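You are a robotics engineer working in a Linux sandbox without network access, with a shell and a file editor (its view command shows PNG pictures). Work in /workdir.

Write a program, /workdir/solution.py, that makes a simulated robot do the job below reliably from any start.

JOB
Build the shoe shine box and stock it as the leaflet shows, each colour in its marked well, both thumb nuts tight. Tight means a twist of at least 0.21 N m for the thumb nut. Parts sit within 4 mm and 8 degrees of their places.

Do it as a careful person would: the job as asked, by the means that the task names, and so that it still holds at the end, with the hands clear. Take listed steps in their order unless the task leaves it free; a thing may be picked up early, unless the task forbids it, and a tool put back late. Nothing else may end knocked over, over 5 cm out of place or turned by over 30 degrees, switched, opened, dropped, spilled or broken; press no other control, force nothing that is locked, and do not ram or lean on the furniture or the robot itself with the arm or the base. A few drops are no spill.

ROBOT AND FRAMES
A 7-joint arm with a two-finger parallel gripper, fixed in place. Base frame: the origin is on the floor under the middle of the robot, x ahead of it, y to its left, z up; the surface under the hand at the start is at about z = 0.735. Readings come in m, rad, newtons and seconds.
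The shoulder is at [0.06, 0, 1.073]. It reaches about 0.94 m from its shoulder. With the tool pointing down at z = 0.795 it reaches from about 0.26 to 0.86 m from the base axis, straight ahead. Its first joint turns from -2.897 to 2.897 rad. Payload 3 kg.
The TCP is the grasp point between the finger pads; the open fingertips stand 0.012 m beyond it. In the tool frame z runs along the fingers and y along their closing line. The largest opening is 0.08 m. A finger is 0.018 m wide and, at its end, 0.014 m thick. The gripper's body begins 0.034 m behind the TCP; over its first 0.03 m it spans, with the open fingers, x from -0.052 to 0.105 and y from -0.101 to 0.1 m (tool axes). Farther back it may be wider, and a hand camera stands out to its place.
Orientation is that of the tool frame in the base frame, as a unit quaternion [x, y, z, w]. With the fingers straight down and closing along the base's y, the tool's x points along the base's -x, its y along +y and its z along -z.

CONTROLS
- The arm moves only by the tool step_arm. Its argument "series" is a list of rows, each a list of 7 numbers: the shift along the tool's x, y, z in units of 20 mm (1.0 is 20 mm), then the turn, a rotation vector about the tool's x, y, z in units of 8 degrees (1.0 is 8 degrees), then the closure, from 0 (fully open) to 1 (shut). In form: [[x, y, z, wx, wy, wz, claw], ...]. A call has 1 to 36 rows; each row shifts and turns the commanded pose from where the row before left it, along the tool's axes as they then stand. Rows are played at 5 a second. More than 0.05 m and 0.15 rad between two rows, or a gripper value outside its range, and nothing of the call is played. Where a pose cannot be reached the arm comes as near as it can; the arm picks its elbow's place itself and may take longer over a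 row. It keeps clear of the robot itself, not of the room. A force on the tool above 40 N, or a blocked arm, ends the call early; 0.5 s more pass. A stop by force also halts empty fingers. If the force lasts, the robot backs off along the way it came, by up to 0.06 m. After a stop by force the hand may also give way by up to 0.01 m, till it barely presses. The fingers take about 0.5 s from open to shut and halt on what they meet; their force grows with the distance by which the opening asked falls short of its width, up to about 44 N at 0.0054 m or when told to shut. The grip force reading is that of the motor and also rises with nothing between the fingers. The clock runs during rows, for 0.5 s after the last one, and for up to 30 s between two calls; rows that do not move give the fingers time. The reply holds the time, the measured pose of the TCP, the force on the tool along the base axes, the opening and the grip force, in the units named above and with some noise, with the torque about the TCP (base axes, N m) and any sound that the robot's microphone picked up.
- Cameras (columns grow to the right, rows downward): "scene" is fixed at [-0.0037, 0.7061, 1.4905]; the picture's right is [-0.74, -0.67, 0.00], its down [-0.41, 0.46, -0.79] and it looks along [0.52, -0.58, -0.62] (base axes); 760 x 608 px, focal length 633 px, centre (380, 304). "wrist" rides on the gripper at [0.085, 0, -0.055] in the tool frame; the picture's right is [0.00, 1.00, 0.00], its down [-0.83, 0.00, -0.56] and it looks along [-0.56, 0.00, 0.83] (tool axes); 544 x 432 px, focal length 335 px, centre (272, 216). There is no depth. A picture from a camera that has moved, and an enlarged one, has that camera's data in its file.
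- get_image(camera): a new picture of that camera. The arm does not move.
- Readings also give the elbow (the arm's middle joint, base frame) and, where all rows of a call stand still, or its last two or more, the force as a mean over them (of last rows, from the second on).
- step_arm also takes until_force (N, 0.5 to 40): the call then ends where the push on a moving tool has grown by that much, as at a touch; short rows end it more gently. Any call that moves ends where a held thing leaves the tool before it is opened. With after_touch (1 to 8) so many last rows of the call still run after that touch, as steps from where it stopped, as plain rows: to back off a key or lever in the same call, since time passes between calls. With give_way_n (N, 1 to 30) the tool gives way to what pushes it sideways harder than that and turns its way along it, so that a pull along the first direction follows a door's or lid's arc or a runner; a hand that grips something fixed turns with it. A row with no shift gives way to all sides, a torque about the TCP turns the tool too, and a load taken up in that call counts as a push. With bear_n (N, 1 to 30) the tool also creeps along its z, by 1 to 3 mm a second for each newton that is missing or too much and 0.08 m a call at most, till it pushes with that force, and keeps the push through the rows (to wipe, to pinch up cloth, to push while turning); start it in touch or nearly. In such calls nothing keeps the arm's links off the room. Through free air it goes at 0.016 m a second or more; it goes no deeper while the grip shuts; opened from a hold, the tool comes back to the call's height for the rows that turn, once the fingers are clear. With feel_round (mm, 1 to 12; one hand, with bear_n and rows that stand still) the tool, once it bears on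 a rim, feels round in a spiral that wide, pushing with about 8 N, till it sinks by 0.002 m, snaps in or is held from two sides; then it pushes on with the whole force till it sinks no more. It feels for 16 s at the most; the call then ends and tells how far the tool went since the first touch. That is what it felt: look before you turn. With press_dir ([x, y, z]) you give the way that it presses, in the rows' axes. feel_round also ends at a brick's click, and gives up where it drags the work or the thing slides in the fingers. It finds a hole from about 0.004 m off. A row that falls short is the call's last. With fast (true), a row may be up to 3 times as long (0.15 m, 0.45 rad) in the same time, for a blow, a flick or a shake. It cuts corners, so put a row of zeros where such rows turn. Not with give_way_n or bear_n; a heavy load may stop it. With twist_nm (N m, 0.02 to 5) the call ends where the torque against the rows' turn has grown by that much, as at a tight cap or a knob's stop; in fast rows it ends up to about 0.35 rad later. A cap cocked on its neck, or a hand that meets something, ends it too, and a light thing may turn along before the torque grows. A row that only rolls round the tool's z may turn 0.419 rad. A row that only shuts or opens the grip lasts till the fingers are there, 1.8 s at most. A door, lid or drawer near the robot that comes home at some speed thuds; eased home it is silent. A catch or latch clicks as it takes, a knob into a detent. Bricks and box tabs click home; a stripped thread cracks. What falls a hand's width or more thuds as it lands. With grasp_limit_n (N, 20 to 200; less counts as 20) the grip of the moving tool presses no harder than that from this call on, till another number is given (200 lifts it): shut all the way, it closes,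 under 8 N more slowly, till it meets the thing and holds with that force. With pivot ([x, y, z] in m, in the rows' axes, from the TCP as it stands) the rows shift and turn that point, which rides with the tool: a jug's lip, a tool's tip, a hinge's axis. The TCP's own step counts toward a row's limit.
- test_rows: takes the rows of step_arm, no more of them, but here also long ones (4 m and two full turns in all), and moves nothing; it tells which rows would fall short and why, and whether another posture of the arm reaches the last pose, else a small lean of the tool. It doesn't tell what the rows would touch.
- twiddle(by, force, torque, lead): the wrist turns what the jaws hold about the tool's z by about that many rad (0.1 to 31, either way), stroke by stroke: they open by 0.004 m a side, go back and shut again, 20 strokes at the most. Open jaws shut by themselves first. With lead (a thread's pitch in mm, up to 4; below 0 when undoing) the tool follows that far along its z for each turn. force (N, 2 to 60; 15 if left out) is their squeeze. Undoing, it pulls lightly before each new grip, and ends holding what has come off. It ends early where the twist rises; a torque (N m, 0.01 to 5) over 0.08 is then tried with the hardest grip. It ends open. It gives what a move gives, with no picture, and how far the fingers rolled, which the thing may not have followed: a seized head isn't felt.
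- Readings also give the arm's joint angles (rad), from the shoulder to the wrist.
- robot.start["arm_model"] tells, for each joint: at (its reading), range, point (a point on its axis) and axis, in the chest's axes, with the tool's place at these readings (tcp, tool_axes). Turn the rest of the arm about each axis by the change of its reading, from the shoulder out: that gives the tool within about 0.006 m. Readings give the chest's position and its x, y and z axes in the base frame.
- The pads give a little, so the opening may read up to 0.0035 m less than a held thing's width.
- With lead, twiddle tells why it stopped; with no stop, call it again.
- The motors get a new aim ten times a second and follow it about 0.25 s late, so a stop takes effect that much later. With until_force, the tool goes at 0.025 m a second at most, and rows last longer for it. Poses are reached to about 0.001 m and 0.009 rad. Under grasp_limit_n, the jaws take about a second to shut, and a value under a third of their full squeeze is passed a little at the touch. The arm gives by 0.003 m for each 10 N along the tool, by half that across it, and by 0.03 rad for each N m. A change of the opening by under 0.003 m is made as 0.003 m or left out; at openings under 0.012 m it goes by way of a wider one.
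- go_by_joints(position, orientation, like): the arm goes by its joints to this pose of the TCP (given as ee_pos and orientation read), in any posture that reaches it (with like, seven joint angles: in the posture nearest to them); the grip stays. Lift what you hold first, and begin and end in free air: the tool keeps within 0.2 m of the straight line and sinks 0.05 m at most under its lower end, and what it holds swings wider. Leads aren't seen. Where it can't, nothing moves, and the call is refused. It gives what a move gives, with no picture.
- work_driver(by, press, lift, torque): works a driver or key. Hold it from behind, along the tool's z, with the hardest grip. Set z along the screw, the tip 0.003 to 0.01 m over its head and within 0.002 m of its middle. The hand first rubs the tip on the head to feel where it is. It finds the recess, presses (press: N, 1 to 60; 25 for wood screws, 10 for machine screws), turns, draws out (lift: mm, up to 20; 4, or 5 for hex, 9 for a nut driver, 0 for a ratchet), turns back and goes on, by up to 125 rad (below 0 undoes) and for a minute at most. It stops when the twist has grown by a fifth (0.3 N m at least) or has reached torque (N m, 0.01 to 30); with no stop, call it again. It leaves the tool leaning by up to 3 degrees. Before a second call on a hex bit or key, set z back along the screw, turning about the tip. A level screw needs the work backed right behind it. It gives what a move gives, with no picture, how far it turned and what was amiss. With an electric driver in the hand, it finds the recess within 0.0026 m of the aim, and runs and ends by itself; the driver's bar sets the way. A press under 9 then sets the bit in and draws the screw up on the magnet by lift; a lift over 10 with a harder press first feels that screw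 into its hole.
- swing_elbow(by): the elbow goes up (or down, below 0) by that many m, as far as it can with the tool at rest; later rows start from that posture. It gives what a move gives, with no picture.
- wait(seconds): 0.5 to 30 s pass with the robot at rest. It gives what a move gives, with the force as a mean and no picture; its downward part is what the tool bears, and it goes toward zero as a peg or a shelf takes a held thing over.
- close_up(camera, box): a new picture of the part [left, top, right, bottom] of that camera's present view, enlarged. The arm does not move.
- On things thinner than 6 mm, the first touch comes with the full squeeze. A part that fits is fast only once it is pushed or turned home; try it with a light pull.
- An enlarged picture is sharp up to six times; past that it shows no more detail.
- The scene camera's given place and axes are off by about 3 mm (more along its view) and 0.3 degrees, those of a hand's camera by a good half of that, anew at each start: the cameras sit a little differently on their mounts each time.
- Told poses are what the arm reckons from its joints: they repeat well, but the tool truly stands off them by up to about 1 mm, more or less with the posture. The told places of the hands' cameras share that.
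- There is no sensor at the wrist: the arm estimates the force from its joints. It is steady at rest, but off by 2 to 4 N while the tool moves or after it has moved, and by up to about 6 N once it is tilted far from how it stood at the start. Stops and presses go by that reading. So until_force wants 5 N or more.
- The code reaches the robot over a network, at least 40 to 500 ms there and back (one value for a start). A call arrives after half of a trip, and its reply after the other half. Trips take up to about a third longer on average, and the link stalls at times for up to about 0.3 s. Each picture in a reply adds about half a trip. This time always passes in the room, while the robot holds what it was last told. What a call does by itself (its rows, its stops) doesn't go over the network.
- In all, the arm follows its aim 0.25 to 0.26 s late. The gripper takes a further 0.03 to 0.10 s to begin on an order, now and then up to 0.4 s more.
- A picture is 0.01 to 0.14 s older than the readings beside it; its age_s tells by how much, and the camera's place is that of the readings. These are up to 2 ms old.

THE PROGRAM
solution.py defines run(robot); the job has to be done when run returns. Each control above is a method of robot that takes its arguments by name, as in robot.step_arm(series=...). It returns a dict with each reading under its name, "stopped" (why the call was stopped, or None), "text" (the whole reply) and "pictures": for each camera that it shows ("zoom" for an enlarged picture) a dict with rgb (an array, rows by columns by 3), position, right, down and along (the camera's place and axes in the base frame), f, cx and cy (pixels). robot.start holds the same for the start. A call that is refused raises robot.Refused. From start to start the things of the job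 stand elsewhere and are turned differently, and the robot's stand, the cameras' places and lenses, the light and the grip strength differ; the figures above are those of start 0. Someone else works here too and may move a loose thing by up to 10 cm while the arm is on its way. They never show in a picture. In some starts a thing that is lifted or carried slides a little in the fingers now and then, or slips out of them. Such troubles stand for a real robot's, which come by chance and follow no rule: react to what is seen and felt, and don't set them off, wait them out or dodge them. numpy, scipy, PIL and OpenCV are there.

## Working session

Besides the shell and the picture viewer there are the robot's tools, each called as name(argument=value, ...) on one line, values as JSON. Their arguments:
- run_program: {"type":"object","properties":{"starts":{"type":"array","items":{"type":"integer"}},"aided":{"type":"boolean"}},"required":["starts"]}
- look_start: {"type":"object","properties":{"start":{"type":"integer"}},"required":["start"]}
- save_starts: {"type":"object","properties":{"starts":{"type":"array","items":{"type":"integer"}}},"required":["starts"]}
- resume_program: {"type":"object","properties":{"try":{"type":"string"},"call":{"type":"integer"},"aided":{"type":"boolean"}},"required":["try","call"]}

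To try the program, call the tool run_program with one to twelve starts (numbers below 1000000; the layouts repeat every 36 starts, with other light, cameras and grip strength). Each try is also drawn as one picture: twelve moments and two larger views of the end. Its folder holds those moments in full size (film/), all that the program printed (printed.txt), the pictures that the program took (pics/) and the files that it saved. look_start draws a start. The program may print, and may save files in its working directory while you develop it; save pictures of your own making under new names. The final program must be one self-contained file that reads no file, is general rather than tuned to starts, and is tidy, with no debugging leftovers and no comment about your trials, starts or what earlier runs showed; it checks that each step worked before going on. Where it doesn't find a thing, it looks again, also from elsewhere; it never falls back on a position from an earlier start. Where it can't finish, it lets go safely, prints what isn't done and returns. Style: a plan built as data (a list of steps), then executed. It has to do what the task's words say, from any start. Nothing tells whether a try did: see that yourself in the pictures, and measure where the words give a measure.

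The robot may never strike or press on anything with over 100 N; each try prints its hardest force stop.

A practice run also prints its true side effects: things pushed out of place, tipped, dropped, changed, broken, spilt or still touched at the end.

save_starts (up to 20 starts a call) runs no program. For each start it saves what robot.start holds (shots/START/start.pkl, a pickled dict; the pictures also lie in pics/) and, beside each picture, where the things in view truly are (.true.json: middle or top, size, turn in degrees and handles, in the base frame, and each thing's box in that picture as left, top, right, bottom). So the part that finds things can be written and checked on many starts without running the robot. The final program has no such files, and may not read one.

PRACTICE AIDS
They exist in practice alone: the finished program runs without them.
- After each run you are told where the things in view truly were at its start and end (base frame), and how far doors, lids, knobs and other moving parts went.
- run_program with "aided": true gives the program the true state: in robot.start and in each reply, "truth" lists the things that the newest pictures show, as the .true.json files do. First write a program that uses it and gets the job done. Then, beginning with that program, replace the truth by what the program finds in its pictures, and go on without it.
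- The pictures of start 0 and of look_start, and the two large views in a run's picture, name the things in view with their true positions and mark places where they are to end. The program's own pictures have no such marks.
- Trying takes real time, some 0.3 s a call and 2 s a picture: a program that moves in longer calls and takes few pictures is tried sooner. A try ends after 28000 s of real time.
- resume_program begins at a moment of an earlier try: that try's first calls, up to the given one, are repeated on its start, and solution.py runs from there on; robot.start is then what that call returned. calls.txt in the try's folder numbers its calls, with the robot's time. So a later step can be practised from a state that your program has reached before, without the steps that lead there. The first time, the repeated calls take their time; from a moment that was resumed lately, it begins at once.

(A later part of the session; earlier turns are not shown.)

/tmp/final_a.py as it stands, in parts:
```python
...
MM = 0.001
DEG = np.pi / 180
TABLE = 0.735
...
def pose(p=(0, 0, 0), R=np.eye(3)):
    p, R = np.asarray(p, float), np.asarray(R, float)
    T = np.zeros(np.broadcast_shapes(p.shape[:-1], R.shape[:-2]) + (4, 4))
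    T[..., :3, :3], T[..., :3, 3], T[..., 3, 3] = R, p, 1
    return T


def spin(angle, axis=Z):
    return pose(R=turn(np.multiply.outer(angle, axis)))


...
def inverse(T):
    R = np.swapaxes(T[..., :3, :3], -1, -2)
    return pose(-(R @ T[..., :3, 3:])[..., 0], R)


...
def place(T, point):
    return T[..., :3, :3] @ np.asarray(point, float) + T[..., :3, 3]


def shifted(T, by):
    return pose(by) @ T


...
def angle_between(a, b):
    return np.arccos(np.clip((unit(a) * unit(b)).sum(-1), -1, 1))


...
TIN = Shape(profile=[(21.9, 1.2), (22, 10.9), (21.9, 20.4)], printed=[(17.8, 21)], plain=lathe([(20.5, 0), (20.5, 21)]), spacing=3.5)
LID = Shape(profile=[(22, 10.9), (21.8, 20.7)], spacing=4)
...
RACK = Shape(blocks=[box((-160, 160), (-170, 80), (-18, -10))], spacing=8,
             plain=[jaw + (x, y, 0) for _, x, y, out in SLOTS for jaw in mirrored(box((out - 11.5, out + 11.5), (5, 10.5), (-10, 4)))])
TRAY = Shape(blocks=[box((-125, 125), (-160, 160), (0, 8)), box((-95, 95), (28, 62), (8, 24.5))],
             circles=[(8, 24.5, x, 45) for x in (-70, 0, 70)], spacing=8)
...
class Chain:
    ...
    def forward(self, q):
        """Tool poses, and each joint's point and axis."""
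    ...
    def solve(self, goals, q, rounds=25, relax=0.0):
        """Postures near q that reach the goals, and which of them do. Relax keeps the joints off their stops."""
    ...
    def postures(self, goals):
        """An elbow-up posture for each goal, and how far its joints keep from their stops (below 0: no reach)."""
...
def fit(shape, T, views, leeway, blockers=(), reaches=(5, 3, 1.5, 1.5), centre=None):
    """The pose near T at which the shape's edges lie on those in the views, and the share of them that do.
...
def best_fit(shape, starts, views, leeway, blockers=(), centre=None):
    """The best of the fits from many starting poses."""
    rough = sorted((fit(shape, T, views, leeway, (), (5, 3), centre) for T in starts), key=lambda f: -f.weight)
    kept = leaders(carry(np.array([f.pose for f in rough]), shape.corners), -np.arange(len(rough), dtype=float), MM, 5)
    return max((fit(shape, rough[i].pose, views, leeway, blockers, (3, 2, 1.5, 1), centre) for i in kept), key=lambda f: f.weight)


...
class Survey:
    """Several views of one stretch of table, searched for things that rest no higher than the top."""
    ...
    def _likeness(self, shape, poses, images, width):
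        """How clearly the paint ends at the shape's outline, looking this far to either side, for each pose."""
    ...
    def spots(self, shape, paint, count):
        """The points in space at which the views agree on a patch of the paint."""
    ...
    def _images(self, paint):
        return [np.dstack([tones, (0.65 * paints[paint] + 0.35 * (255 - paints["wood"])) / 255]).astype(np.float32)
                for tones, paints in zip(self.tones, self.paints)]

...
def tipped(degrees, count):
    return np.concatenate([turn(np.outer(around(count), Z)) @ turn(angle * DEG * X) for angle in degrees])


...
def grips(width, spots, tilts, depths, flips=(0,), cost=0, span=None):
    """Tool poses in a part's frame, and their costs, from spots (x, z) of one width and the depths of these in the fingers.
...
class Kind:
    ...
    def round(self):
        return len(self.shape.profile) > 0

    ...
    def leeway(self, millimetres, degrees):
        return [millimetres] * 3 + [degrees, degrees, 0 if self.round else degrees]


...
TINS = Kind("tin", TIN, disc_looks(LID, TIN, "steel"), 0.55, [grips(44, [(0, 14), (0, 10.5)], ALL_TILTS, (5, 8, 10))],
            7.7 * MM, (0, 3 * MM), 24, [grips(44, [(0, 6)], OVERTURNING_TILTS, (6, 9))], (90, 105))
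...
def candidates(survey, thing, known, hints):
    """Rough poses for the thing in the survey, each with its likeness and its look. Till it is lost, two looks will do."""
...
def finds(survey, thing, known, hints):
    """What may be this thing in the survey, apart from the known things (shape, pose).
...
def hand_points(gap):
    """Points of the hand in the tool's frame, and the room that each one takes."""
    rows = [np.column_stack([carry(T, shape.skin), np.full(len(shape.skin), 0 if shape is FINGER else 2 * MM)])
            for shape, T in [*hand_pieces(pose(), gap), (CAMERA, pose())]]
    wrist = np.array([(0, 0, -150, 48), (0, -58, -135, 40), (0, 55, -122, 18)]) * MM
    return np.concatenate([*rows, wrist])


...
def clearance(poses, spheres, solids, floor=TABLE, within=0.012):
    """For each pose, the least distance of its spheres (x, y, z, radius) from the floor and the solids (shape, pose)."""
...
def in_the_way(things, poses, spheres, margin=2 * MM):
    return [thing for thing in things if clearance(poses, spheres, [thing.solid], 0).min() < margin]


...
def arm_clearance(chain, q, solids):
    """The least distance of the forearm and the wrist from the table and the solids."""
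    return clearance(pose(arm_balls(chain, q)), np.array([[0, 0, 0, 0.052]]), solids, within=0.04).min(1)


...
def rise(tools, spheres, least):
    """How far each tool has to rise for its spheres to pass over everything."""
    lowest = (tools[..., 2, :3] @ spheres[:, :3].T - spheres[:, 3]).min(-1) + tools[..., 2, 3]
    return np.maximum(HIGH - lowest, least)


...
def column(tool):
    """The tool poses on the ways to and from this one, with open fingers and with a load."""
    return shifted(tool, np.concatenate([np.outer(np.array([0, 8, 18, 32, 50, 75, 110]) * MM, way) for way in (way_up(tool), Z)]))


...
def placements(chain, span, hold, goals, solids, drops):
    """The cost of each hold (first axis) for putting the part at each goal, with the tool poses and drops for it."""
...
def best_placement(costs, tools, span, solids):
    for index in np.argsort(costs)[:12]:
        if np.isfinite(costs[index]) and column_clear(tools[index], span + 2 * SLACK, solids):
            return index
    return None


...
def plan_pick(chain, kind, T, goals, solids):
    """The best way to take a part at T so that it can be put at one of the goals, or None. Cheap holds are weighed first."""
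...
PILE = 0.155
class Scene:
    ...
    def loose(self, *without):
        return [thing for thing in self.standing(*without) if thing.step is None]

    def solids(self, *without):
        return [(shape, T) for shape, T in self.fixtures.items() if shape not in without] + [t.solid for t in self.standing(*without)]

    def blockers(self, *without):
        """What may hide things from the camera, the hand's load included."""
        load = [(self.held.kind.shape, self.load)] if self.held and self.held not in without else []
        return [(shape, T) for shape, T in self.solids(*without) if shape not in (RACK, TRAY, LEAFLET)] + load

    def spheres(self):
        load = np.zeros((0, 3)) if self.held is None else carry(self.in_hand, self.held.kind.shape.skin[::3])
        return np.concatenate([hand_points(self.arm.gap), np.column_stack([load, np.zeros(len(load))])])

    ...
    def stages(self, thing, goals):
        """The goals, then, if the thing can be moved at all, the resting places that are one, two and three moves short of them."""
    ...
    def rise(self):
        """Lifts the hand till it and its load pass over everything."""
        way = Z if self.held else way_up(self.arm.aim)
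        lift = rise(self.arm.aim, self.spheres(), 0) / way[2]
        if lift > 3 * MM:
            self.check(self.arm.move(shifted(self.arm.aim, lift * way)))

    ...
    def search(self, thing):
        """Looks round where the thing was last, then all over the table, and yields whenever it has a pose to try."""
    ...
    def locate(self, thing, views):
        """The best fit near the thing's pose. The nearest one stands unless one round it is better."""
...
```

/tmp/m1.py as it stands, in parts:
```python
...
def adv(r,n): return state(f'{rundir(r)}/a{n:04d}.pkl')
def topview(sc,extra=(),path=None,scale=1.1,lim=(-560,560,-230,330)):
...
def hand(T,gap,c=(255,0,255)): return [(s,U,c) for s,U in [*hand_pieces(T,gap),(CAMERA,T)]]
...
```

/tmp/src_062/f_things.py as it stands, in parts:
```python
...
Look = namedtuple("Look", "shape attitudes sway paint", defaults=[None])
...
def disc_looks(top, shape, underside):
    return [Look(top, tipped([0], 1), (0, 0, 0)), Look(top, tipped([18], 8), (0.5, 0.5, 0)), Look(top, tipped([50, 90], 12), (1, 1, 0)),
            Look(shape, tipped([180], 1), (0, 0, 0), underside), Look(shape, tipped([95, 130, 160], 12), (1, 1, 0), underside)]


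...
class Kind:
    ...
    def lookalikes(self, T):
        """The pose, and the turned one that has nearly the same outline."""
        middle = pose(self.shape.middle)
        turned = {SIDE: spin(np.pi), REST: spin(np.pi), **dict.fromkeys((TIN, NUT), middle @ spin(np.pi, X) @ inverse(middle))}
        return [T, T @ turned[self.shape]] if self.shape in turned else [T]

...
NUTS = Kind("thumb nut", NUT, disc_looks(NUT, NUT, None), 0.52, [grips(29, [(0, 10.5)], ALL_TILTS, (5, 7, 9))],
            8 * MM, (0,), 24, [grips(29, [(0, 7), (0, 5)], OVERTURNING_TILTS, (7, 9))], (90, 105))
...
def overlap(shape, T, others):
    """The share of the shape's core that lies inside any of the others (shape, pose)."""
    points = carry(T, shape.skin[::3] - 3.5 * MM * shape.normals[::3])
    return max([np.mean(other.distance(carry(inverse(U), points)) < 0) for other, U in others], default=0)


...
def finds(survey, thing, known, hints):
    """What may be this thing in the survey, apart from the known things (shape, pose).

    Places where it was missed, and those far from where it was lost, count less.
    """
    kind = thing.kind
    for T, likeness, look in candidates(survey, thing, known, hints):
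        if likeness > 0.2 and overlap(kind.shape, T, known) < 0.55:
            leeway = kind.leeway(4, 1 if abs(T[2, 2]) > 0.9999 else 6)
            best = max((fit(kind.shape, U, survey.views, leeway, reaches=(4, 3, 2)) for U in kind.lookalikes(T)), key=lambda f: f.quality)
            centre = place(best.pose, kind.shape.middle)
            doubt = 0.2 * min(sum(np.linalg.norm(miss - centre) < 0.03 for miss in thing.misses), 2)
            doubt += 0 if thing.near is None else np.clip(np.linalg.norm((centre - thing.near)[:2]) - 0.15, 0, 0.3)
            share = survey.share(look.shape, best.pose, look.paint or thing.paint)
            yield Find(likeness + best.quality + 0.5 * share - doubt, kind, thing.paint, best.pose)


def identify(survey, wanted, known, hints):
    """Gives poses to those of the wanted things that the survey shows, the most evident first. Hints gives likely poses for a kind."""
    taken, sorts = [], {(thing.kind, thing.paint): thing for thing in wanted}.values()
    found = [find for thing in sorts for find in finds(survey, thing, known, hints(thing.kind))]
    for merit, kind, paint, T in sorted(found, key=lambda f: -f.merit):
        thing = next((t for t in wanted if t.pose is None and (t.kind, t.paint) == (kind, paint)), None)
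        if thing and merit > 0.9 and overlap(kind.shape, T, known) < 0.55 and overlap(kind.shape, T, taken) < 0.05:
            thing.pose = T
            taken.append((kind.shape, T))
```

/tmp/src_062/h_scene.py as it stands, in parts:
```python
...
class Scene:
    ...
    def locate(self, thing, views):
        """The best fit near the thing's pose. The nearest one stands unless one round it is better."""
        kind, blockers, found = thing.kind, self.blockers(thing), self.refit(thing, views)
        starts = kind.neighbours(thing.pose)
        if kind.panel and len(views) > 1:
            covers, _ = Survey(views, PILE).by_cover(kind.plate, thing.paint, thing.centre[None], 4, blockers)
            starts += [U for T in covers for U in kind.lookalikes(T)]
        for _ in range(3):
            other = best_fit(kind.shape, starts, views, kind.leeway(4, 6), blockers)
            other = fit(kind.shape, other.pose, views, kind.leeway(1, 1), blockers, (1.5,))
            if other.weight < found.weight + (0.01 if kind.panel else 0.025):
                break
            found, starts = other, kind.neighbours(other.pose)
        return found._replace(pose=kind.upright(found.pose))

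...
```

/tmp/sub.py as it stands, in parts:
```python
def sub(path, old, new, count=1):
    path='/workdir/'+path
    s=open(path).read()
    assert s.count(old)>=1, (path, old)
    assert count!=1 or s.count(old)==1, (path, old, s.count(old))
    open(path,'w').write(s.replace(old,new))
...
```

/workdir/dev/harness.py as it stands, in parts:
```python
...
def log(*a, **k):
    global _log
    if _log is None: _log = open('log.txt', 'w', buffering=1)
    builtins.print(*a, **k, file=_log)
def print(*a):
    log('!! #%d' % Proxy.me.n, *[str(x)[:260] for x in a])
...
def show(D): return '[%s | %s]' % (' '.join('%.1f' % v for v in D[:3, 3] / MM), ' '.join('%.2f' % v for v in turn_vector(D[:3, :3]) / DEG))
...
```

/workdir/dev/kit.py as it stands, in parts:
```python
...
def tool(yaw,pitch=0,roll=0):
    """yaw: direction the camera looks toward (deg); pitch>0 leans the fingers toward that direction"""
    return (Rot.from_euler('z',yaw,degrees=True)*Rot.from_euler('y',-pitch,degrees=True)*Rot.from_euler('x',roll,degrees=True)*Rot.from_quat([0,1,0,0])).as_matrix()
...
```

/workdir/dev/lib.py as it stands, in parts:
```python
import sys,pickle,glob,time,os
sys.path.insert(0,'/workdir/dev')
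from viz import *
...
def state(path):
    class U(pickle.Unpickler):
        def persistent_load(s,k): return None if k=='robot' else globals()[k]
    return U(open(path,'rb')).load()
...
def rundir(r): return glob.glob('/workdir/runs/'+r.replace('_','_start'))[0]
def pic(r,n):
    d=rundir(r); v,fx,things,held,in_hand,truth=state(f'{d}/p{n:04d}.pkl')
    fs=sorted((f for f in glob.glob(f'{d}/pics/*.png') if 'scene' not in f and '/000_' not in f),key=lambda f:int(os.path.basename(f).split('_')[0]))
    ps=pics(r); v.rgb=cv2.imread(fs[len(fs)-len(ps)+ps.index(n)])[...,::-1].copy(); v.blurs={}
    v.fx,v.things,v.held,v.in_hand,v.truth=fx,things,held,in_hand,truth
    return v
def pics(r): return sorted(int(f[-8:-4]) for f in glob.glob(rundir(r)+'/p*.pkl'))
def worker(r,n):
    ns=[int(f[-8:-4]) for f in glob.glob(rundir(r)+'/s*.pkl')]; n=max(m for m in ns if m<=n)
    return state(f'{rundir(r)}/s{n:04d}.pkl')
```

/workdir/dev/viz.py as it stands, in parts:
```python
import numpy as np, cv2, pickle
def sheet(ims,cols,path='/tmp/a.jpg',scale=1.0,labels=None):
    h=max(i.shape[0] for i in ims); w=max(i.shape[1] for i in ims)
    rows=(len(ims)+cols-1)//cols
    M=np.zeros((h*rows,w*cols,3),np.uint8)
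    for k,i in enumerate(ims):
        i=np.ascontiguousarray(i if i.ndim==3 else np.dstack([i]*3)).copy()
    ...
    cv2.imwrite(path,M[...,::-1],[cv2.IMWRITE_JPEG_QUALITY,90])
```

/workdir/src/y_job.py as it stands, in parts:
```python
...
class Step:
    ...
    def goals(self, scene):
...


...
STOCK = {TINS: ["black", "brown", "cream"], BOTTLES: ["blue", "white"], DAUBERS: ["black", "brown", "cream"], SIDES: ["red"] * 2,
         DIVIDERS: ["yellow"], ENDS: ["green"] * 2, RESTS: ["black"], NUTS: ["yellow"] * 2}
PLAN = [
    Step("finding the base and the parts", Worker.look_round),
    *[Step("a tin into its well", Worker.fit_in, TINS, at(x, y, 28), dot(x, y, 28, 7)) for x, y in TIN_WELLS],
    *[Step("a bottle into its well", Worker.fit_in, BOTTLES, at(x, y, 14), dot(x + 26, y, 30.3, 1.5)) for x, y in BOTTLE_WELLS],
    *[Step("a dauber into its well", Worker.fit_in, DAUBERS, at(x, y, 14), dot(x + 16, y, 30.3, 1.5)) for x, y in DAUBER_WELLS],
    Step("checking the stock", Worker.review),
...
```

View /tmp/a.jpg

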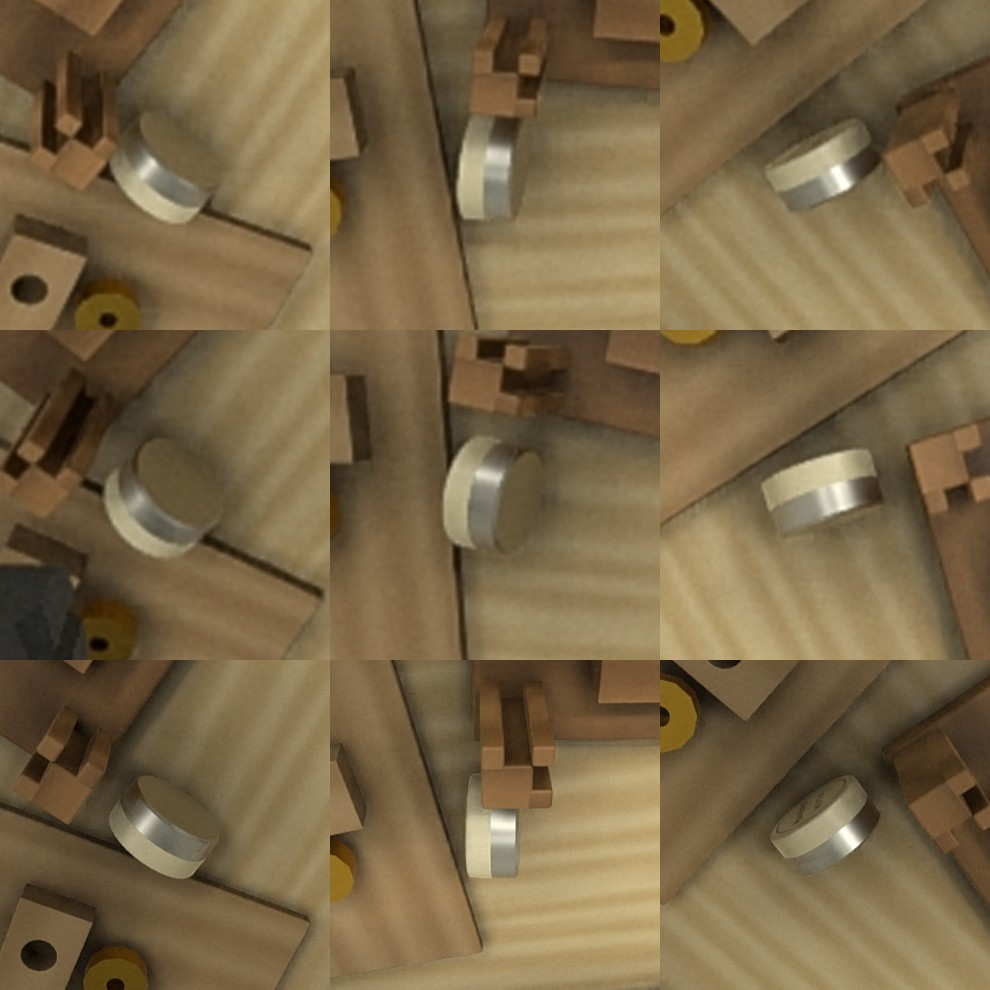

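```bash
cd /workdir; export OMP_NUM_THREADS=1 OPENBLAS_NUM_THREADS=1; cat > /tmp/f7.py <<'E'
import sys; sys.path.insert(0,'/workdir/dev')
from lib import *
r='062_160'; c=np.array([0.601,0.368,0.757]); w=worker(r,75); sc=w.scene; t=[t for t in sc.things if t.kind is TINS and t.paint=='cream'][0]
vs=[pic(r,p) for p in (126,129,132)]
st=pose(c,tipped([90],24))@pose(-TIN.middle)
f=best_fit(TIN,st,vs,TINS.leeway(4,10),sc.blockers(t)); true=f.pose; print('true',f[1:],place(true,TIN.middle),true[:3,2])
for ps in ((81,84,87),(108,111,114),(117,120,123)):
    vs=[pic(r,p) for p in ps]; s=Survey(vs,PILE); known=sc.solids(RACK,TRAY)
    print(ps,'q at true %.2f'%fit(TIN,true,vs,TINS.leeway(2,2),reaches=(2,1.5)).quality,'lid %.2f steel %.2f'%(s._likeness(LID,true[None],s._images('cream'),1.5*MM)[0],s._likeness(TIN,true[None],s._images('steel'),1.5*MM)[0]))
    for paint in ('cream','steel'):
        sp=s.spots(TIN,paint,40); d=np.linalg.norm(sp-c,axis=1); print('  spots',paint,[(int(i),round(d[i]/MM)) for i in np.flatnonzero(d<0.04)])
    for T,l,look in candidates(s,t,known,[]):
        if np.linalg.norm(place(T,TIN.middle)-c)<0.03: print('   cand',TINS.looks.index(look) if 0 else [i for i,k in enumerate(TINS.looks) if k is look],'%.2f'%l,((place(T,TIN.middle)-place(true,TIN.middle))/MM).round(),'%.0f'%(angle_between(T[:3,2],true[:3,2])/DEG))
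    print('  ',[(round(f.merit,2),place(f.pose,TIN.middle).round(2).tolist()) for f in sorted(finds(s,t,known,[]),key=lambda f:-f.merit)[:4]])
E
python /tmp/f7.py
```

```text
true (np.float64(0.6508917310246254), 280) [0.601 0.368 0.757] [ 0.571 -0.817 -0.083]
(81, 84, 87) q at true 0.64 lid 0.36 steel 0.24
  spots cream [(1, 19)]
  spots steel [(2, 20)]
   cand [1] 0.24 [ 3. -5.  5.] 53
   cand [2] 0.31 [ 4. -9. 11.] 157
   [(np.float64(1.24), [0.73, 0.46, 0.75]), (np.float64(1.21), [0.55, 0.63, 0.75]), (np.float64(1.0), [0.45, 0.71, 0.76]), (np.float64(0.9), [0.6, 0.36, 0.77])]
(108, 111, 114) q at true 0.68 lid 0.33 steel 0.21
  spots cream [(1, 20)]
  spots steel [(1, 19)]
   cand [0] 0.22 [-6.  4.  6.] 95
   cand [1] 0.27 [ 1. -3.  7.] 51
   cand [2] 0.34 [-1. -2.  6.] 37
   [(np.float64(1.25), [0.55, 0.61, 0.76]), (np.float64(1.05), [0.65, 0.5, 0.76]), (np.float64(1.03), [0.62, 0.57, 0.76]), (np.float64(0.88), [0.6, 0.36, 0.77])]
(117, 120, 123) q at true 0.00 lid 0.00 steel 0.00
  spots cream []
  spots steel []
   [(np.float64(0.9), [0.54, 0.63, 0.76]), (np.float64(0.84), [0.51, 0.66, 0.76]), (np.float64(0.68), [0.57, 0.62, 0.78]), (np.float64(0.44), [0.59, 0.59, 0.77])]
```

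```bash
cd /workdir; export OMP_NUM_THREADS=1 OPENBLAS_NUM_THREADS=1; python - <<'E'
import sys; sys.path.insert(0,'/tmp')
from sub import *
sub('src/f_things.py','''    return [Look(top, tipped([0], 1), (0, 0, 0)), Look(top, tipped([18], 8), (0.5, 0.5, 0)), Look(top, tipped([50, 90], 12), (1, 1, 0)),
            Look(shape, tipped([180], 1), (0, 0, 0), underside), Look(shape, tipped([95, 130, 160], 12), (1, 1, 0), underside)]''','''    return [Look(top, tipped([0], 1), (0, 0, 0)), Look(top, tipped([18], 8), (0.5, 0.5, 0)), Look(top, tipped([45, 70], 12), (1, 1, 0)),
            Look(top, tipped([90], 24), (0, 1, 0)), Look(shape, tipped([90], 24), (0, 1, 0), underside),
            Look(shape, tipped([180], 1), (0, 0, 0), underside), Look(shape, tipped([110, 135, 160], 12), (1, 1, 0), underside)]''')
E
sed -i 's/^for ps in/t.kind=TINS\nfor ps in/' /tmp/f7.py; time python /tmp/f7.py
```

```text
true (np.float64(0.6508917310246254), 280) [0.601 0.368 0.757] [ 0.571 -0.817 -0.083]
(81, 84, 87) q at true 0.64 lid 0.36 steel 0.24
  spots cream [(1, 19)]
  spots steel [(2, 20)]
   cand [1] 0.24 [ 3. -5.  5.] 53
   cand [2] 0.31 [-5. -2. 10.] 22
   cand [3] 0.31 [-6.  1. 10.] 15
   [(np.float64(1.24), [0.73, 0.46, 0.75]), (np.float64(1.22), [0.55, 0.62, 0.74]), (np.float64(1.18), [0.72, 0.45, 0.77]), (np.float64(1.12), [0.45, 0.71, 0.75])]
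(108, 111, 114) q at true 0.68 lid 0.33 steel 0.21
  spots cream [(1, 20)]
  spots steel [(1, 19)]
   cand [0] 0.22 [-6.  4.  6.] 95
   cand [1] 0.27 [ 1. -3.  7.] 51
   cand [2] 0.33 [ 0. -3.  5.] 43
   cand [3] 0.22 [-6. -5. 10.] 5
   [(np.float64(1.28), [0.55, 0.62, 0.76]), (np.float64(1.06), [0.45, 0.71, 0.76]), (np.float64(1.04), [0.62, 0.57, 0.76]), (np.float64(1.01), [0.64, 0.5, 0.76])]
(117, 120, 123) q at true 0.00 lid 0.00 steel 0.00
  spots cream []
  spots steel []
   [(np.float64(0.98), [0.61, 0.56, 0.76]), (np.float64(0.97), [0.53, 0.65, 0.76]), (np.float64(0.93), [0.53, 0.65, 0.76]), (np.float64(0.57), [0.59, 0.6, 0.78])]
real	0m13.127s
user	0m12.914s
sys	0m0.156s
```

```bash
cd /workdir; export OMP_NUM_THREADS=1 OPENBLAS_NUM_THREADS=1; cat > /tmp/f8.py <<'E'
import sys,re; sys.path.insert(0,'/workdir/dev')
from lib import *
r='062_160'; w=worker(r,75); sc=w.scene
L=[l for l in open(rundir(r)+'/log.txt') if 'locate cream tin' in l][1:16]; P=pics(r)
for l in L:
    n=int(re.search(r'#(\d+)',l)[1]); ps=[p for p in P if n-8<p<=n]; vs=[pic(r,p) for p in ps]
    t=[t for t in vs[-1].things if t.paint=='cream' and t.kind is TINS][0]; sc.things=vs[-1].things
    t0=time.time(); att=np.concatenate([k.attitudes for k in TINS.looks[:4]])
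    st=np.concatenate([pose(t.centre+dz*Z,att)@pose(-TIN.middle) for dz in (0,-0.01)])
    f=best_fit(TIN,st,vs,TINS.leeway(5,10),sc.blockers(t)); t.pose=f.pose; f=sc.locate(t,vs)
    print(l.split()[:6],len(vs),'q%.2f n%d'%f[1:],place(f.pose,TIN.middle),'t%.0f'%(angle_between(f.pose[:3,2],Z)/DEG),'%.0fs'%(time.time()-t0))
E
python /tmp/f8.py
```

```text
['#96', 'locate', 'cream', 'tin', 'q0.26', 'n332'] 3 q0.28 n399 [0.737 0.46  0.745] t76 3s
['#105', 'locate', 'cream', 'tin', 'q0.38', 'n299'] 3 q0.34 n280 [0.549 0.629 0.735] t82 3s
['#123', 'locate', 'cream', 'tin', 'q0.37', 'n332'] 3 q0.38 n374 [0.566 0.607 0.755] t101 4s
['#132', 'locate', 'cream', 'tin', 'q0.31', 'n355'] 3 q0.65 n283 [0.601 0.368 0.757] t95 4s
['#168', 'locate', 'cream', 'tin', 'q0.25', 'n246'] 3 q0.24 n382 [0.746 0.227 0.779] t91 3s
['#174', 'locate', 'cream', 'tin', 'q0.25', 'n203'] 3 q0.29 n178 [0.278 0.254 0.737] t77 3s
['#201', 'locate', 'cream', 'tin', 'q0.17', 'n123'] 3 q0.21 n111 [0.782 0.231 0.755] t83 3s
['#210', 'locate', 'cream', 'tin', 'q0.08', 'n431'] 3 q0.20 n339 [0.478 0.304 0.796] t69 4s
['#251', 'locate', 'cream', 'tin', 'q0.30', 'n280'] 3 q0.35 n370 [0.615 0.562 0.742] t101 3s
['#260', 'locate', 'cream', 'tin', 'q0.40', 'n274'] 3 q0.35 n303 [0.454 0.714 0.745] t84 3s
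['#278', 'locate', 'cream', 'tin', 'q0.41', 'n299'] 3 q0.42 n296 [0.638 0.523 0.739] t75 4s
['#287', 'locate', 'cream', 'tin', 'q0.27', 'n303'] 3 q0.28 n420 [0.536 0.624 0.768] t48 3s
['#302', 'locate', 'cream', 'tin', 'q0.42', 'n185'] 3 q0.30 n317 [0.378 0.168 0.736] t81 3s
['#347', 'locate', 'cream', 'tin', 'q0.19', 'n135'] 3 q0.21 n121 [0.782 0.231 0.758] t83 3s
['#356', 'locate', 'cream', 'tin', 'q0.08', 'n464'] 3 q0.31 n332 [0.467 0.253 0.842] t73 5s
```

```bash
cd /workdir; export OMP_NUM_THREADS=1 OPENBLAS_NUM_THREADS=1; python - <<'E'
import sys; sys.path.insert(0,'/tmp')
from sub import *
sub('src/h_scene.py','''            starts += [U for T in covers for U in kind.lookalikes(T)]
''','''            starts += [U for T in covers for U in kind.lookalikes(T)]
        if kind in (TINS, NUTS) and len(views) > 1 and found.quality < kind.sure:
            starts += list(pose(thing.centre - 5 * MM * Z, tipped(range(20, 170, 23), 16)) @ pose(-kind.shape.middle))
''')
sub('src/f_things.py','''            best = max((fit(kind.shape, U, survey.views, leeway, reaches=(4, 3, 2)) for U in kind.lookalikes(T)), key=lambda f: f.quality)
''','''            starts = kind.lookalikes(T) + ([] if thing.near is None else kind.lookalikes(shifted(T, -0.01 * Z)))
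            best = max((fit(kind.shape, U, survey.views, leeway, reaches=(4, 3, 2)) for U in starts), key=lambda f: f.quality)
''')
E
python /tmp/f7.py | grep -v "cand\|spots"; cat > /tmp/f8.py <<'E'
import sys,re; sys.path.insert(0,'/workdir/dev')
from lib import *
r='062_160'; w=worker(r,75); sc=w.scene; vs=[pic(r,p) for p in (126,129,132)]
t=[t for t in vs[-1].things if t.paint=='cream' and t.kind is TINS][0]; sc.things=vs[-1].things; c=np.array([0.601,0.368,0.757])
for k in range(8):
    rng=np.random.default_rng(k); t.pose=pose(c+rng.normal(size=3)*0.005+0.007*Z,Rotation.random(random_state=k).as_matrix())@pose(-TIN.middle)
    t0=time.time(); f=sc.locate(t,vs); print(((t.centre-c)/MM).round(),'q%.2f n%d'%f[1:],place(f.pose,TIN.middle),'t%.0f'%(angle_between(f.pose[:3,2],Z)/DEG),'%.0fs'%(time.time()-t0))
E
python /tmp/f8.py
```

```text
true (np.float64(0.6508917310246254), 280) [0.601 0.368 0.757] [ 0.571 -0.817 -0.083]
(81, 84, 87) q at true 0.64 lid 0.36 steel 0.24
   [(np.float64(1.24), [0.73, 0.46, 0.75]), (np.float64(1.22), [0.55, 0.62, 0.74]), (np.float64(1.18), [0.72, 0.45, 0.77]), (np.float64(1.12), [0.45, 0.71, 0.75])]
(108, 111, 114) q at true 0.68 lid 0.33 steel 0.21
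   [(np.float64(1.28), [0.55, 0.62, 0.76]), (np.float64(1.06), [0.45, 0.71, 0.76]), (np.float64(1.04), [0.62, 0.57, 0.76]), (np.float64(1.01), [0.64, 0.5, 0.76])]
(117, 120, 123) q at true 0.00 lid 0.00 steel 0.00
   [(np.float64(0.98), [0.61, 0.56, 0.76]), (np.float64(0.97), [0.53, 0.65, 0.76]), (np.float64(0.94), [0.53, 0.65, 0.76]), (np.float64(0.57), [0.59, 0.6, 0.78])]
[ 1. -1. 10.] q0.65 n283 [0.601 0.368 0.757] t95 4s
[2. 4. 9.] q0.65 n286 [0.601 0.368 0.757] t95 3s
[ 1. -3.  5.] q0.65 n283 [0.601 0.368 0.757] t95 4s
[ 10. -13.   9.] q0.65 n283 [0.601 0.368 0.757] t95 4s
[-3. -1. 15.] q0.65 n282 [0.601 0.368 0.757] t95 4s
[-4. -7.  6.] q0.65 n281 [0.601 0.368 0.757] t95 4s
[ 5.  9. -6.] q0.28 n278 [0.601 0.37  0.753] t153 5s
[0. 1. 6.] q0.65 n283 [0.601 0.368 0.757] t95 3s
```

```bash
cd /workdir; export OMP_NUM_THREADS=1 OPENBLAS_NUM_THREADS=1; python - <<'E'
import sys; sys.path.insert(0,'/tmp')
from sub import *
sub('src/f_things.py','''            starts = kind.lookalikes(T) + ([] if thing.near is None else kind.lookalikes(shifted(T, -0.01 * Z)))
            best = max((fit(kind.shape, U, survey.views, leeway, reaches=(4, 3, 2)) for U in starts), key=lambda f: f.quality)
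''','''            best = max((fit(kind.shape, U, survey.views, leeway, reaches=(4, 3, 2)) for U in kind.lookalikes(T)), key=lambda f: f.quality)
''')
sub('src/f_things.py','''        if thing and merit > 0.9 and overlap(kind.shape, T, known) < 0.55 and overlap(kind.shape, T, taken) < 0.05:
''','''        evident = thing and merit > 0.9 - 0.05 * min(len(thing.misses), 4)
        if evident and overlap(kind.shape, T, known) < 0.55 and overlap(kind.shape, T, taken) < 0.05:
''')
E
grep -v "refit \|load\|base True\|gap [0-9.]* *force\|lifted\|#[0-9]* gap" runs/062_start161/log.txt | cut -c1-170 | sed -n '4,110p'
```

```text
explored: cpu 32 fixtures 4 mount [0.4 0.3 0.5 | 0.15 0.01 0.13] ['cream', 'brown', 'black', 'white', 'blue', 'brown', 'cream', 'black'] 
    black tin [ 210 -156   16] t163; brown tin [450  -6  19] t1; cream tin [314 130  19] t2; blue bottle [233   3  54] t1; white bottle [333 -70  54] t0; black dauber [30
STEP 1 cream a tin into its well call 48 cpu 32
   #54 locate cream tin q0.83 n306 [-0.2 -0.4 -0.0 | -1.24 0.52 0.00] tilt 0
   #54 advance cream tin at [314.1 130.6 8.4 | 0.00 0.02 138.82] cpu 33
!  #54 take cream tin cost 2.8 gap 58 hold [1.4 0.0 21.9 | 0.00 10.00 0.00] tool z [-0.05 -0.17 -0.98]
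   T #63 held cream polish tin in tool [-0.8  0.2 12.6], believed [-0.6  0.  11.4] tilt 0
   #75 release at [87.8 0.1 30.4 | 0.09 -0.15 134.70] force [0.2 0.9 0.9]
   #80 locate cream tin q0.91 n121 [0.2 0.2 -2.8 | 0.20 0.45 -0.00] tilt 0
STEP 2 brown a tin into its well call 81 cpu 39
   #87 locate brown tin q0.77 n306 [-0.1 -0.2 -0.5 | -0.98 1.28 -0.00] tilt 1
   #87 advance brown tin at [450.4 -6.0 8.6 | -0.07 -0.05 49.93] cpu 40
!  #87 take brown tin cost 2.2 gap 58 hold [-0.0 0.0 19.0 | 0.00 -0.00 0.00] tool z [-0. -0. -1.]
   T #96 held brown polish tin in tool [-0.  -0.   8.6], believed [0.  0.  8.5] tilt 0
   #108 release at [37.9 35.7 30.3 | 0.19 0.07 104.87] force [ 0.3 -0.6  1. ]
   #113 locate brown tin q0.71 n98 [0.9 0.3 -4.8 | 0.65 -1.06 0.01] tilt 1
STEP 3 black a tin into its well call 114 cpu 44
   #123 locate black tin q0.81 n444 [6.2 2.1 19.5 | 168.83 0.46 -35.17] tilt 15
   #123 advance black tin at [212.5 -152.5 6.0 | 11.89 -9.60 48.54] cpu 46
!  #123 take black tin cost 2.8 gap 58 hold [-0.0 0.0 19.0 | 0.00 -0.00 0.00] tool z [ 0.23  0.11 -0.97]
   T #132 held black polish tin in tool [ 0.3 -0.1  8.6], believed [0.  0.  8.5] tilt 14
   #136 step_arm: heard: thud [0.6, -1.1, 2.0] [0.01, -0.19, 0.05]
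   T #136 black polish tin moved [0.488, -0.011, 0.94] -> [0.525, 0.046, 0.75] tilt 14 -> 168 yaw 16.0 -> -98.0 (tcp [0.49 0.11 0.96])
!! #137 FORCED DROP of black tin at [ 194. -137.  219.]
!! #138 lost black tin near [0.48 0.16 0.94]
!! #138 a tin into its well: the black tin has left the fingers
STEP 3 black a tin into its well call 139 cpu 51
   #151 identify ['black tin [0.53 0.05 0.75] t177']
   #160 locate black tin q0.65 n298 [-1.7 -2.0 -2.4 | -7.22 6.35 -1.04] tilt 168
   #169 locate black tin q0.67 n297 [0.3 -0.1 1.0 | -0.09 0.26 -0.00] tilt 167
   #169 advance black tin at [191.1 -90.1 24.4 | 157.37 74.91 17.86] cpu 56
!! #169 make room black tin
!! #169 set aside blue bottle
   #175 locate blue bottle q0.66 n278 [-0.4 -0.0 0.2 | -0.06 0.41 0.00] tilt 0
   #175 advance blue bottle at [233.7 3.4 8.5 | -0.10 -0.04 49.87] cpu 60
!  #175 take blue bottle cost 0.0 gap 35 hold [-0.0 0.0 86.0 | 0.00 -0.00 0.00] tool z [-0.  0. -1.]
   T #184 held blue bottle in tool [-0.3 -0.5 39.8], believed [ 0.   0.  40.3] tilt 0
!! #185 set down blue bottle
   #192 release at [279.0 153.2 8.2 | -0.02 -0.07 49.87] force [0.4 0.4 3.5]
   #204 locate black tin q0.67 n297 [-0.2 0.2 -1.2 | 0.19 -0.06 0.00] tilt 168
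   #204 advance black tin at [190.9 -90.4 25.6 | 157.51 75.00 17.67] cpu 63
!! #204 make room black tin
!! #204 set aside white bottle
   #210 locate white bottle q0.75 n279 [0.0 0.1 -0.1 | -0.00 -0.02 -0.00] tilt 0
   #210 advance white bottle at [332.8 -69.7 8.8 | -0.10 -0.04 49.87] cpu 68
!  #210 take white bottle cost 0.0 gap 35 hold [-0.0 0.0 86.0 | 0.00 -0.00 0.00] tool z [-0.  0. -1.]
   T #219 held white bottle in tool [-0.5  0.1 40.2], believed [ 0.   0.  40.3] tilt 0
!! #220 set down white bottle
   #227 release at [388.7 -10.4 8.7 | 0.08 -0.24 49.96] force [0.1 0.1 5.2]
   #239 locate black tin q0.67 n297 [0.2 -0.3 0.7 | 0.03 -0.08 -0.00] tilt 168
   #239 advance black tin at [190.9 -90.1 24.9 | 157.52 75.00 17.54] cpu 71
!! #239 make room black tin
!! #239 set aside brown dauber
   #245 locate brown dauber q0.54 n258 [-0.4 -0.5 1.9 | -0.62 0.15 -0.00] tilt 0
   #245 advance brown dauber at [226.3 -82.1 9.8 | -0.10 -0.04 49.87] cpu 75
!  #245 take brown dauber cost 0.0 gap 38 hold [-0.0 0.0 68.0 | 0.00 -0.00 0.00] tool z [-0. -0. -1.]
   T #254 held brown dauber in tool [-0.1 -0.5 24.5], believed [ 0.   0.  24.2] tilt 0
!! #255 set down brown dauber
   #262 release at [338.3 -92.0 8.6 | -0.17 -0.45 50.11] force [-0.4 -0.7  5.3]
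   #274 locate black tin q0.68 n297 [-0.2 0.2 -0.6 | -0.23 0.41 -0.00] tilt 167
   #274 advance black tin at [190.8 -90.3 25.5 | 157.42 74.98 18.25] cpu 78
!  #274 take black tin cost 29.4 gap 58 hold [3.4 0.0 1.1 | 0.00 145.00 0.00] tool z [-0.02  0.41 -0.91]
   T #283 held black polish tin in tool [2.7 0.2 9.8], believed [2.6 0.  9.7] tilt 168
!! #284 set down black tin
   T #292 held black polish tin in tool [ 1.2 -0.4 11. ], believed [ 2.8  0.  10. ] tilt 91
   #293 step_arm: stopped in row 15: the force on the tool changed by as much as was asked; the commanded pose now lies on the r [-0.7, -1.2, 4.6] [-0.2, 0.46, 0.35]
   #293 release at [406.2 -91.9 31.5 | -29.99 -86.68 -29.88] force [-0.7 -1.2  4.6]
   #305 locate black tin q0.71 n357 [-1.2 -2.1 -0.7 | -0.04 1.02 0.00] tilt 89
   #305 advance black tin at [405.5 -94.0 30.2 | -29.69 -85.70 -30.10] cpu 136
!! #305 make room black tin
!! #305 set aside white bottle
   #311 locate white bottle q0.76 n279 [0.1 -0.1 0.1 | -0.10 0.12 -0.00] tilt 0
   #311 advance white bottle at [388.8 -10.5 8.7 | -0.10 -0.04 49.96] cpu 180
!  #311 take white bottle cost 0.0 gap 35 hold [-0.0 0.0 86.0 | 0.00 -0.00 0.00] tool z [-0. -0. -1.]
   T #320 held white bottle in tool [ 0.7 -0.4 40.3], believed [ 0.   0.  40.3] tilt 0
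!! #321 set down white bottle
   #327 step_arm: heard: thud / stopped in row 7: the held thing left the tool; the commanded pose is now the measured one [0.7, -0.5, 0.3] [0.14, 0.19, 0.16]
   T #327 held white bottle in tool [-0.1  0.6 72.9], believed [ 0.6  0.1 40.3] tilt 0
!! #327 lost white bottle near [0.59 0.03 0.9 ]
!! #327 a tin into its well: the white bottle has left the fingers
STEP 3 black a tin into its well call 328 cpu 181
   #338 locate white bottle q0.74 n280 [0.9 -0.2 0.5 | 0.02 -0.12 -0.00] tilt 0
   #347 locate black tin q0.70 n358 [0.4 -0.1 0.1 | -0.06 0.00 0.00] tilt 89
   #347 advance black tin at [405.3 -94.1 30.7 | -29.73 -85.69 -30.15] cpu 183
!! #347 make room black tin
!! #347 set aside white bottle
   #353 locate white bottle q0.73 n278 [0.3 -0.0 0.1 | -0.01 -0.16 0.00] tilt 0
   #353 advance white bottle at [243.2 -52.4 8.7 | -0.10 -0.04 49.87] cpu 263
!  #353 take white bottle cost 0.0 gap 35 hold [-0.0 0.0 86.0 | 0.00 -0.00 0.00] tool z [ 0. -0. -1.]
   T #362 held white bottle in tool [-0.1  0.2 40. ], believed [ 0.   0.  40.3] tilt 0
!! #363 set down white bottle
   #370 release at [359.2 -13.6 8.6 | 0.07 -0.28 49.78] force [1.2 0.4 4.1]
   #382 locate black tin q0.70 n358 [-0.1 -0.1 -0.0 | 0.07 -0.11 -0.00] tilt 89
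   #382 advance black tin at [405.3 -94.2 30.6 | -29.71 -85.80 -30.07] cpu 266
!! #382 make room black tin
!! #382 set aside white bottle
   #388 locate white bottle q0.75 n279 [-0.2 -0.2 0.5 | -0.05 0.14 0.00] tilt 0
   #388 advance white bottle at [359.1 -14.0 9.0 | -0.10 -0.04 49.78] cpu 304
!  #388 take white bottle cost 0.0 gap 35 hold [-0.0 0.0 86.0 | 0.00 -0.00 0.00] tool z [ 0.  0. -1.]
   T #397 held white bottle in tool [ 0.2 -0.6 43. ], believed [ 0.   0.  40.3] tilt 0
!! #398 set down white bottle
   #405 step_arm: stopped in row 15: the force on the tool changed by as much as was asked; the commanded pose now lies on the r [0.7, 1.1, 1.7] [-0.2, -0.08, 0.16]
   #405 release at [242.9 -52.7 8.9 | -0.20 0.05 49.74] force [0.7 1.1 1.7]
   #417 locate black tin q0.72 n358 [0.3 -0.1 0.2 | 0.02 -0.01 0.00] tilt 89
   #417 advance black tin at [405.1 -94.1 30.8 | -29.70 -85.82 -30.06] cpu 307
!! #417 make room black tin
!! #417 set aside white bottle
```

```bash
cd /workdir; export OMP_NUM_THREADS=1 OPENBLAS_NUM_THREADS=1; grep -v "refit \|load\|base True\|gap [0-9.]* *force\|lifted\|#[0-9]* gap\|locate" runs/062_start161/log.txt | cut -c1-150 | awk '/#417 set aside/{p=1} p' | grep -v "white bottle" | head -50; cat > /tmp/b1.py <<'E'
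exec(open('/tmp/m1.py').read().split("if __name__")[0])
w=adv('062_161',305); sc=w.scene
for t in sc.things: t.kind={k.name:k for k in STOCK}[t.kind.name]
t=[t for t in sc.things if t.kind is TINS and t.paint=='black'][0]; step=[s for s in PLAN if s.kind is TINS and sc.marks[s]=='black'][0]
ch=w.arm.chain; print('shoulder',place(inverse(sc.base),ch.shoulder),'tin axis',(inverse(sc.base)@t.pose)[:3,2])
g=step.goals(sc); loose=sc.loose(t)
m=plan_pick(ch,TINS,t.pose,g,sc.solids(t,*loose)); print('free',m and (m.cost,show(m.hold@spin(np.pi,Y)),m.tool[:3,2],m.end[:3,2]))
print([str(o) for o in in_the_way(loose,column(m.tool),hand_points(m.gap))],[str(o) for o in in_the_way(loose,column(m.end),hand_points(m.gap))])
for k,g in enumerate(sc.stages(t,g)):
    t0=time.time(); mm=plan_pick(ch,TINS,t.pose,g,sc.solids(t)); print(k,len(g.poses),mm and round(mm.cost,1),'%.0fs'%(time.time()-t0))
sheet([topview(sc,hand(m.tool,m.gap)+hand(m.end,m.gap,(0,200,200)))],1)
E
python /tmp/b1.py
```

```text
   #435 step_arm: stopped in row 5: the held thing left the tool; the commanded pose is now the measured one [-1.5, 0.2, 1.4] [-0.14, -0.34, 0.11]
STEP 3 black a tin into its well call 436 cpu 393
   #454 advance black tin at [405.4 -94.1 30.7 | -29.63 -85.81 -30.00] cpu 396
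!! #454 make room black tin
   #477 release at [359.0 -14.0 8.3 | 0.02 -0.00 49.94] force [0.  1.1 3.4]
   #489 advance black tin at [405.5 -94.1 30.5 | -29.68 -85.80 -30.05] cpu 482
!! #489 make room black tin
   #512 step_arm: stopped in row 16: the force on the tool changed by as much as was asked; the commanded pose now lies on the r [0.3, 0.8, 3.2] [-0.0
   #512 release at [242.8 -52.5 9.3 | 0.04 -0.13 49.93] force [0.3 0.8 3.2]
   #524 advance black tin at [405.4 -94.1 30.6 | -29.83 -85.89 -30.13] cpu 516
!! #524 make room black tin
   #547 release at [313.6 -18.8 23.6 | -124.22 -7.31 -123.80] force [-0.3  0.1  6. ]
   #559 advance black tin at [405.3 -94.1 31.0 | -29.79 -85.88 -30.10] cpu 597
!  #559 take black tin cost 27.7 gap 58 hold [5.0 0.0 10.5 | 0.00 90.00 0.00] tool z [ 0.    0.01 -1.  ]
   T #568 held black polish tin in tool [ 0.1 -0.4  6.2], believed [0. 0. 5.] tilt 89
!! #569 set down black tin
   #576 step_arm: stopped in row 16: the force on the tool changed by as much as was asked; the commanded pose now lies on the r [0.5, 0.5, 2.3] [-0.0
   #576 release at [252.7 -51.3 31.1 | 5.44 -90.19 5.28] force [0.5 0.5 2.3]
   #588 advance black tin at [253.4 -48.7 30.4 | 5.38 -88.98 5.34] cpu 653
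!  #588 take black tin cost 18.7 gap 58 hold [-4.8 0.0 15.3 | 0.00 -75.00 0.00] tool z [ 0.18 -0.16 -0.97]
   #597 step_arm: stopped in row 7: the held thing left the tool; the commanded pose is now the measured one [0.1, 1.2, 0.5] [-0.13, -0.07, 0.01]
   T #597 held black polish tin in tool [-7.  -4.  35.2], believed [3.4 0.  5.9] tilt 89
!! #597 lost black tin near [0.59 0.03 0.78]
!! #597 a tin into its well: the black tin has left the fingers
   T #598 black polish tin moved [0.589, 0.039, 0.765] -> [0.602, 0.055, 0.765] tilt 89 -> 95 yaw 44.0 -> 46.0 (tcp [0.58 0.04 0.8 ])
STEP 3 black a tin into its well call 598 cpu 679
   T #599 black polish tin moved [0.602, 0.055, 0.765] -> [0.622, 0.081, 0.765] tilt 95 -> 95 yaw 46.0 -> -78.0 (tcp [0.58 0.04 0.8 ])
!! #611 lost black tin near [0.59 0.03 0.78]
   #620 identify ['black tin [0.62 0.08 0.77] t96']
   #638 advance black tin at [239.6 8.9 31.4 | 81.04 -60.35 -58.78] cpu 684
!  #638 take black tin cost 21.9 gap 58 hold [-9.7 0.0 16.6 | 0.00 -75.00 0.00] tool z [ 0.44  0.04 -0.9 ]
   T #647 held black polish tin in tool [ 3.8  0.5 10.5], believed [ 3.4  0.  10.9] tilt 95
!! #648 set down black tin
   #659 step_arm: stopped in row 15: the force on the tool changed by as much as was asked; the commanded pose now lies on the r [0.1, -0.1, 3.1] [-0.
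   #659 release at [386.1 -53.6 30.3 | 30.34 86.21 -30.15] force [ 0.1 -0.1  3.1]
   T #661 black polish tin moved [0.678, -0.088, 0.765] -> [0.683, -0.087, 0.765] tilt 90 -> 89 yaw 2.0 -> -5.0 (tcp [ 0.68 -0.09  0.8 ])
   #671 advance black tin at [388.9 -49.0 30.3 | 29.44 85.32 -29.82] cpu 714
!  #671 take black tin cost 9.7 gap 58 hold [-5.0 0.0 22.7 | 0.00 -30.00 0.00] tool z [-0.03  0.86 -0.51]
   T #682 held black polish tin in tool [ 2.2 -0.  12.9], believed [ 1.7  0.  13. ] tilt 89
!! #685 a tin into its well: there is no clear way for the arm
STEP 3 black a tin into its well call 686 cpu 718
!! #688 a tin into its well: there is no clear way for the arm
STEP 3 black a tin into its well call 689 cpu 719
!! #691 a tin into its well: there is no clear way for the arm
STEP 3 black a tin into its well call 692 cpu 720
!! #694 a tin into its well: there is no clear way for the arm
!! #695 set down black tin
   #703 step_arm: stopped in row 14: the force on the tool changed by as much as was asked; the commanded pose now lies on the r [0.9, 2.2, 3.5] [-0.2
   #703 release at [242.2 -53.2 9.1 | -0.10 -0.04 49.93] force [0.9 2.2 3.5]
!! #706 Not done: a tin into its well; a bottle into its well; a bottle into its well; a dauber into its well; a dauber into its well; a dauber into i
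shoulder [-0.072 -0.475  0.338] tin axis [-0.785  0.619  0.012]
free (np.float64(8.329437056597252), '[-5.0 0.0 22.7 | 0.00 -30.00 0.00]', array([ 0.029, -0.859, -0.512]), array([ 0.41 , -0.284, -0.866]))
['white bottle', 'black dauber', 'brown dauber'] []
0 24 None 0s
1 24 None 0s
2 24 None 0s
3 24 None 0s
```

View /tmp/a.jpg

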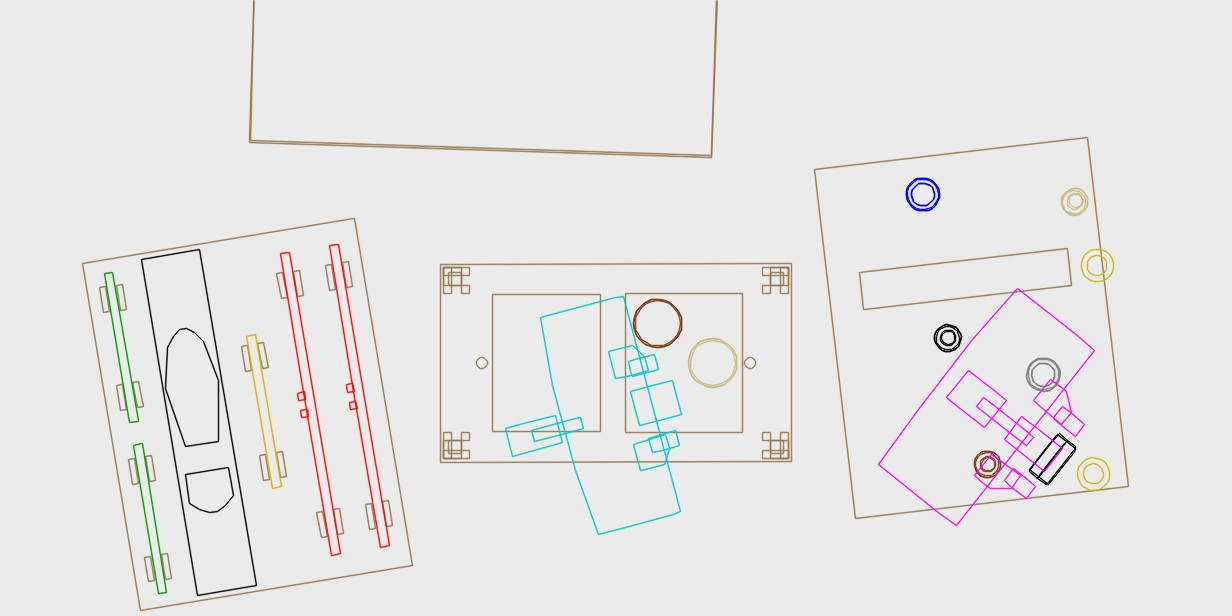

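```bash
cd /workdir; export OMP_NUM_THREADS=1 OPENBLAS_NUM_THREADS=1; cat > /tmp/b2.py <<'E'
exec(open('/tmp/m1.py').read().split("if __name__")[0])
w=state(rundir('062_161')+'/s0689.pkl'); sc=w.scene; arm=w.arm; ch=arm.chain
step=[s for s in PLAN if s.kind is TINS and sc.marks[s]=='black'][0]; goals=step.goals(sc)
hold=inverse(sc.in_hand)
costs,tools,drops=placements(ch,sc.grips.span,hold[None],goals.poses,sc.solids(),goals.drops)
best=best_placement(goals.costs+costs[0],tools[0],sc.grips.span,sc.solids()); tool=goals.poses[best]@hold
q,room=ch.postures(tool[None]); q,reached=ch.solve(shifted(tool,rise(tool,sc.spheres(),0.15+0.09*tool[2,2])*Z)[None],q)
print(arm.q,q[0],sc.floor-TABLE,costs[0].round(1))
start,goal=arm.q,q[0]
for shoulder, elbow in ((0, 0), (0.12, 0), (0.3, 0.15), (0.3, 0), (0.5, 0.4), (0.55, 0.1), (0.8, 0.7)):
    offset = np.array([0, -shoulder, 0, elbow, 0, 0, 0])
    stops = np.clip([start, start + offset, goal + offset, goal] if shoulder else [start, goal], ch.low + 0.02, ch.high - 0.02)
    path = np.concatenate([np.linspace(a, b, 3 + int(np.abs(b - a).max() / 0.06)) for a, b in zip(stops, stops[1:])])
    T=ch.forward(path)[0]; a=clearance(T, sc.spheres(), sc.solids(), sc.floor, 0.03); b=arm_clearance(ch, path, sc.solids())
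    print(shoulder,elbow,a[0].round(3),a[-1].round(3),a.min().round(3),b.min().round(3),a.argmin(),len(a),place(inverse(sc.base),T[a.argmin(),:3,3]))
E
python /tmp/b2.py
```

```text
Traceback (most recent call last):
  File "/tmp/b2.py", line 2, in <module>
    w=state(rundir('062_161')+'/s0689.pkl'); sc=w.scene; arm=w.arm; ch=arm.chain
  File "/workdir/dev/lib.py", line 47, in state
    return U(open(path,'rb')).load()
             ~~~~^^^^^^^^^^^
FileNotFoundError: [Errno 2] No such file or directory: '/workdir/runs/062_start161/s0689.pkl'
```

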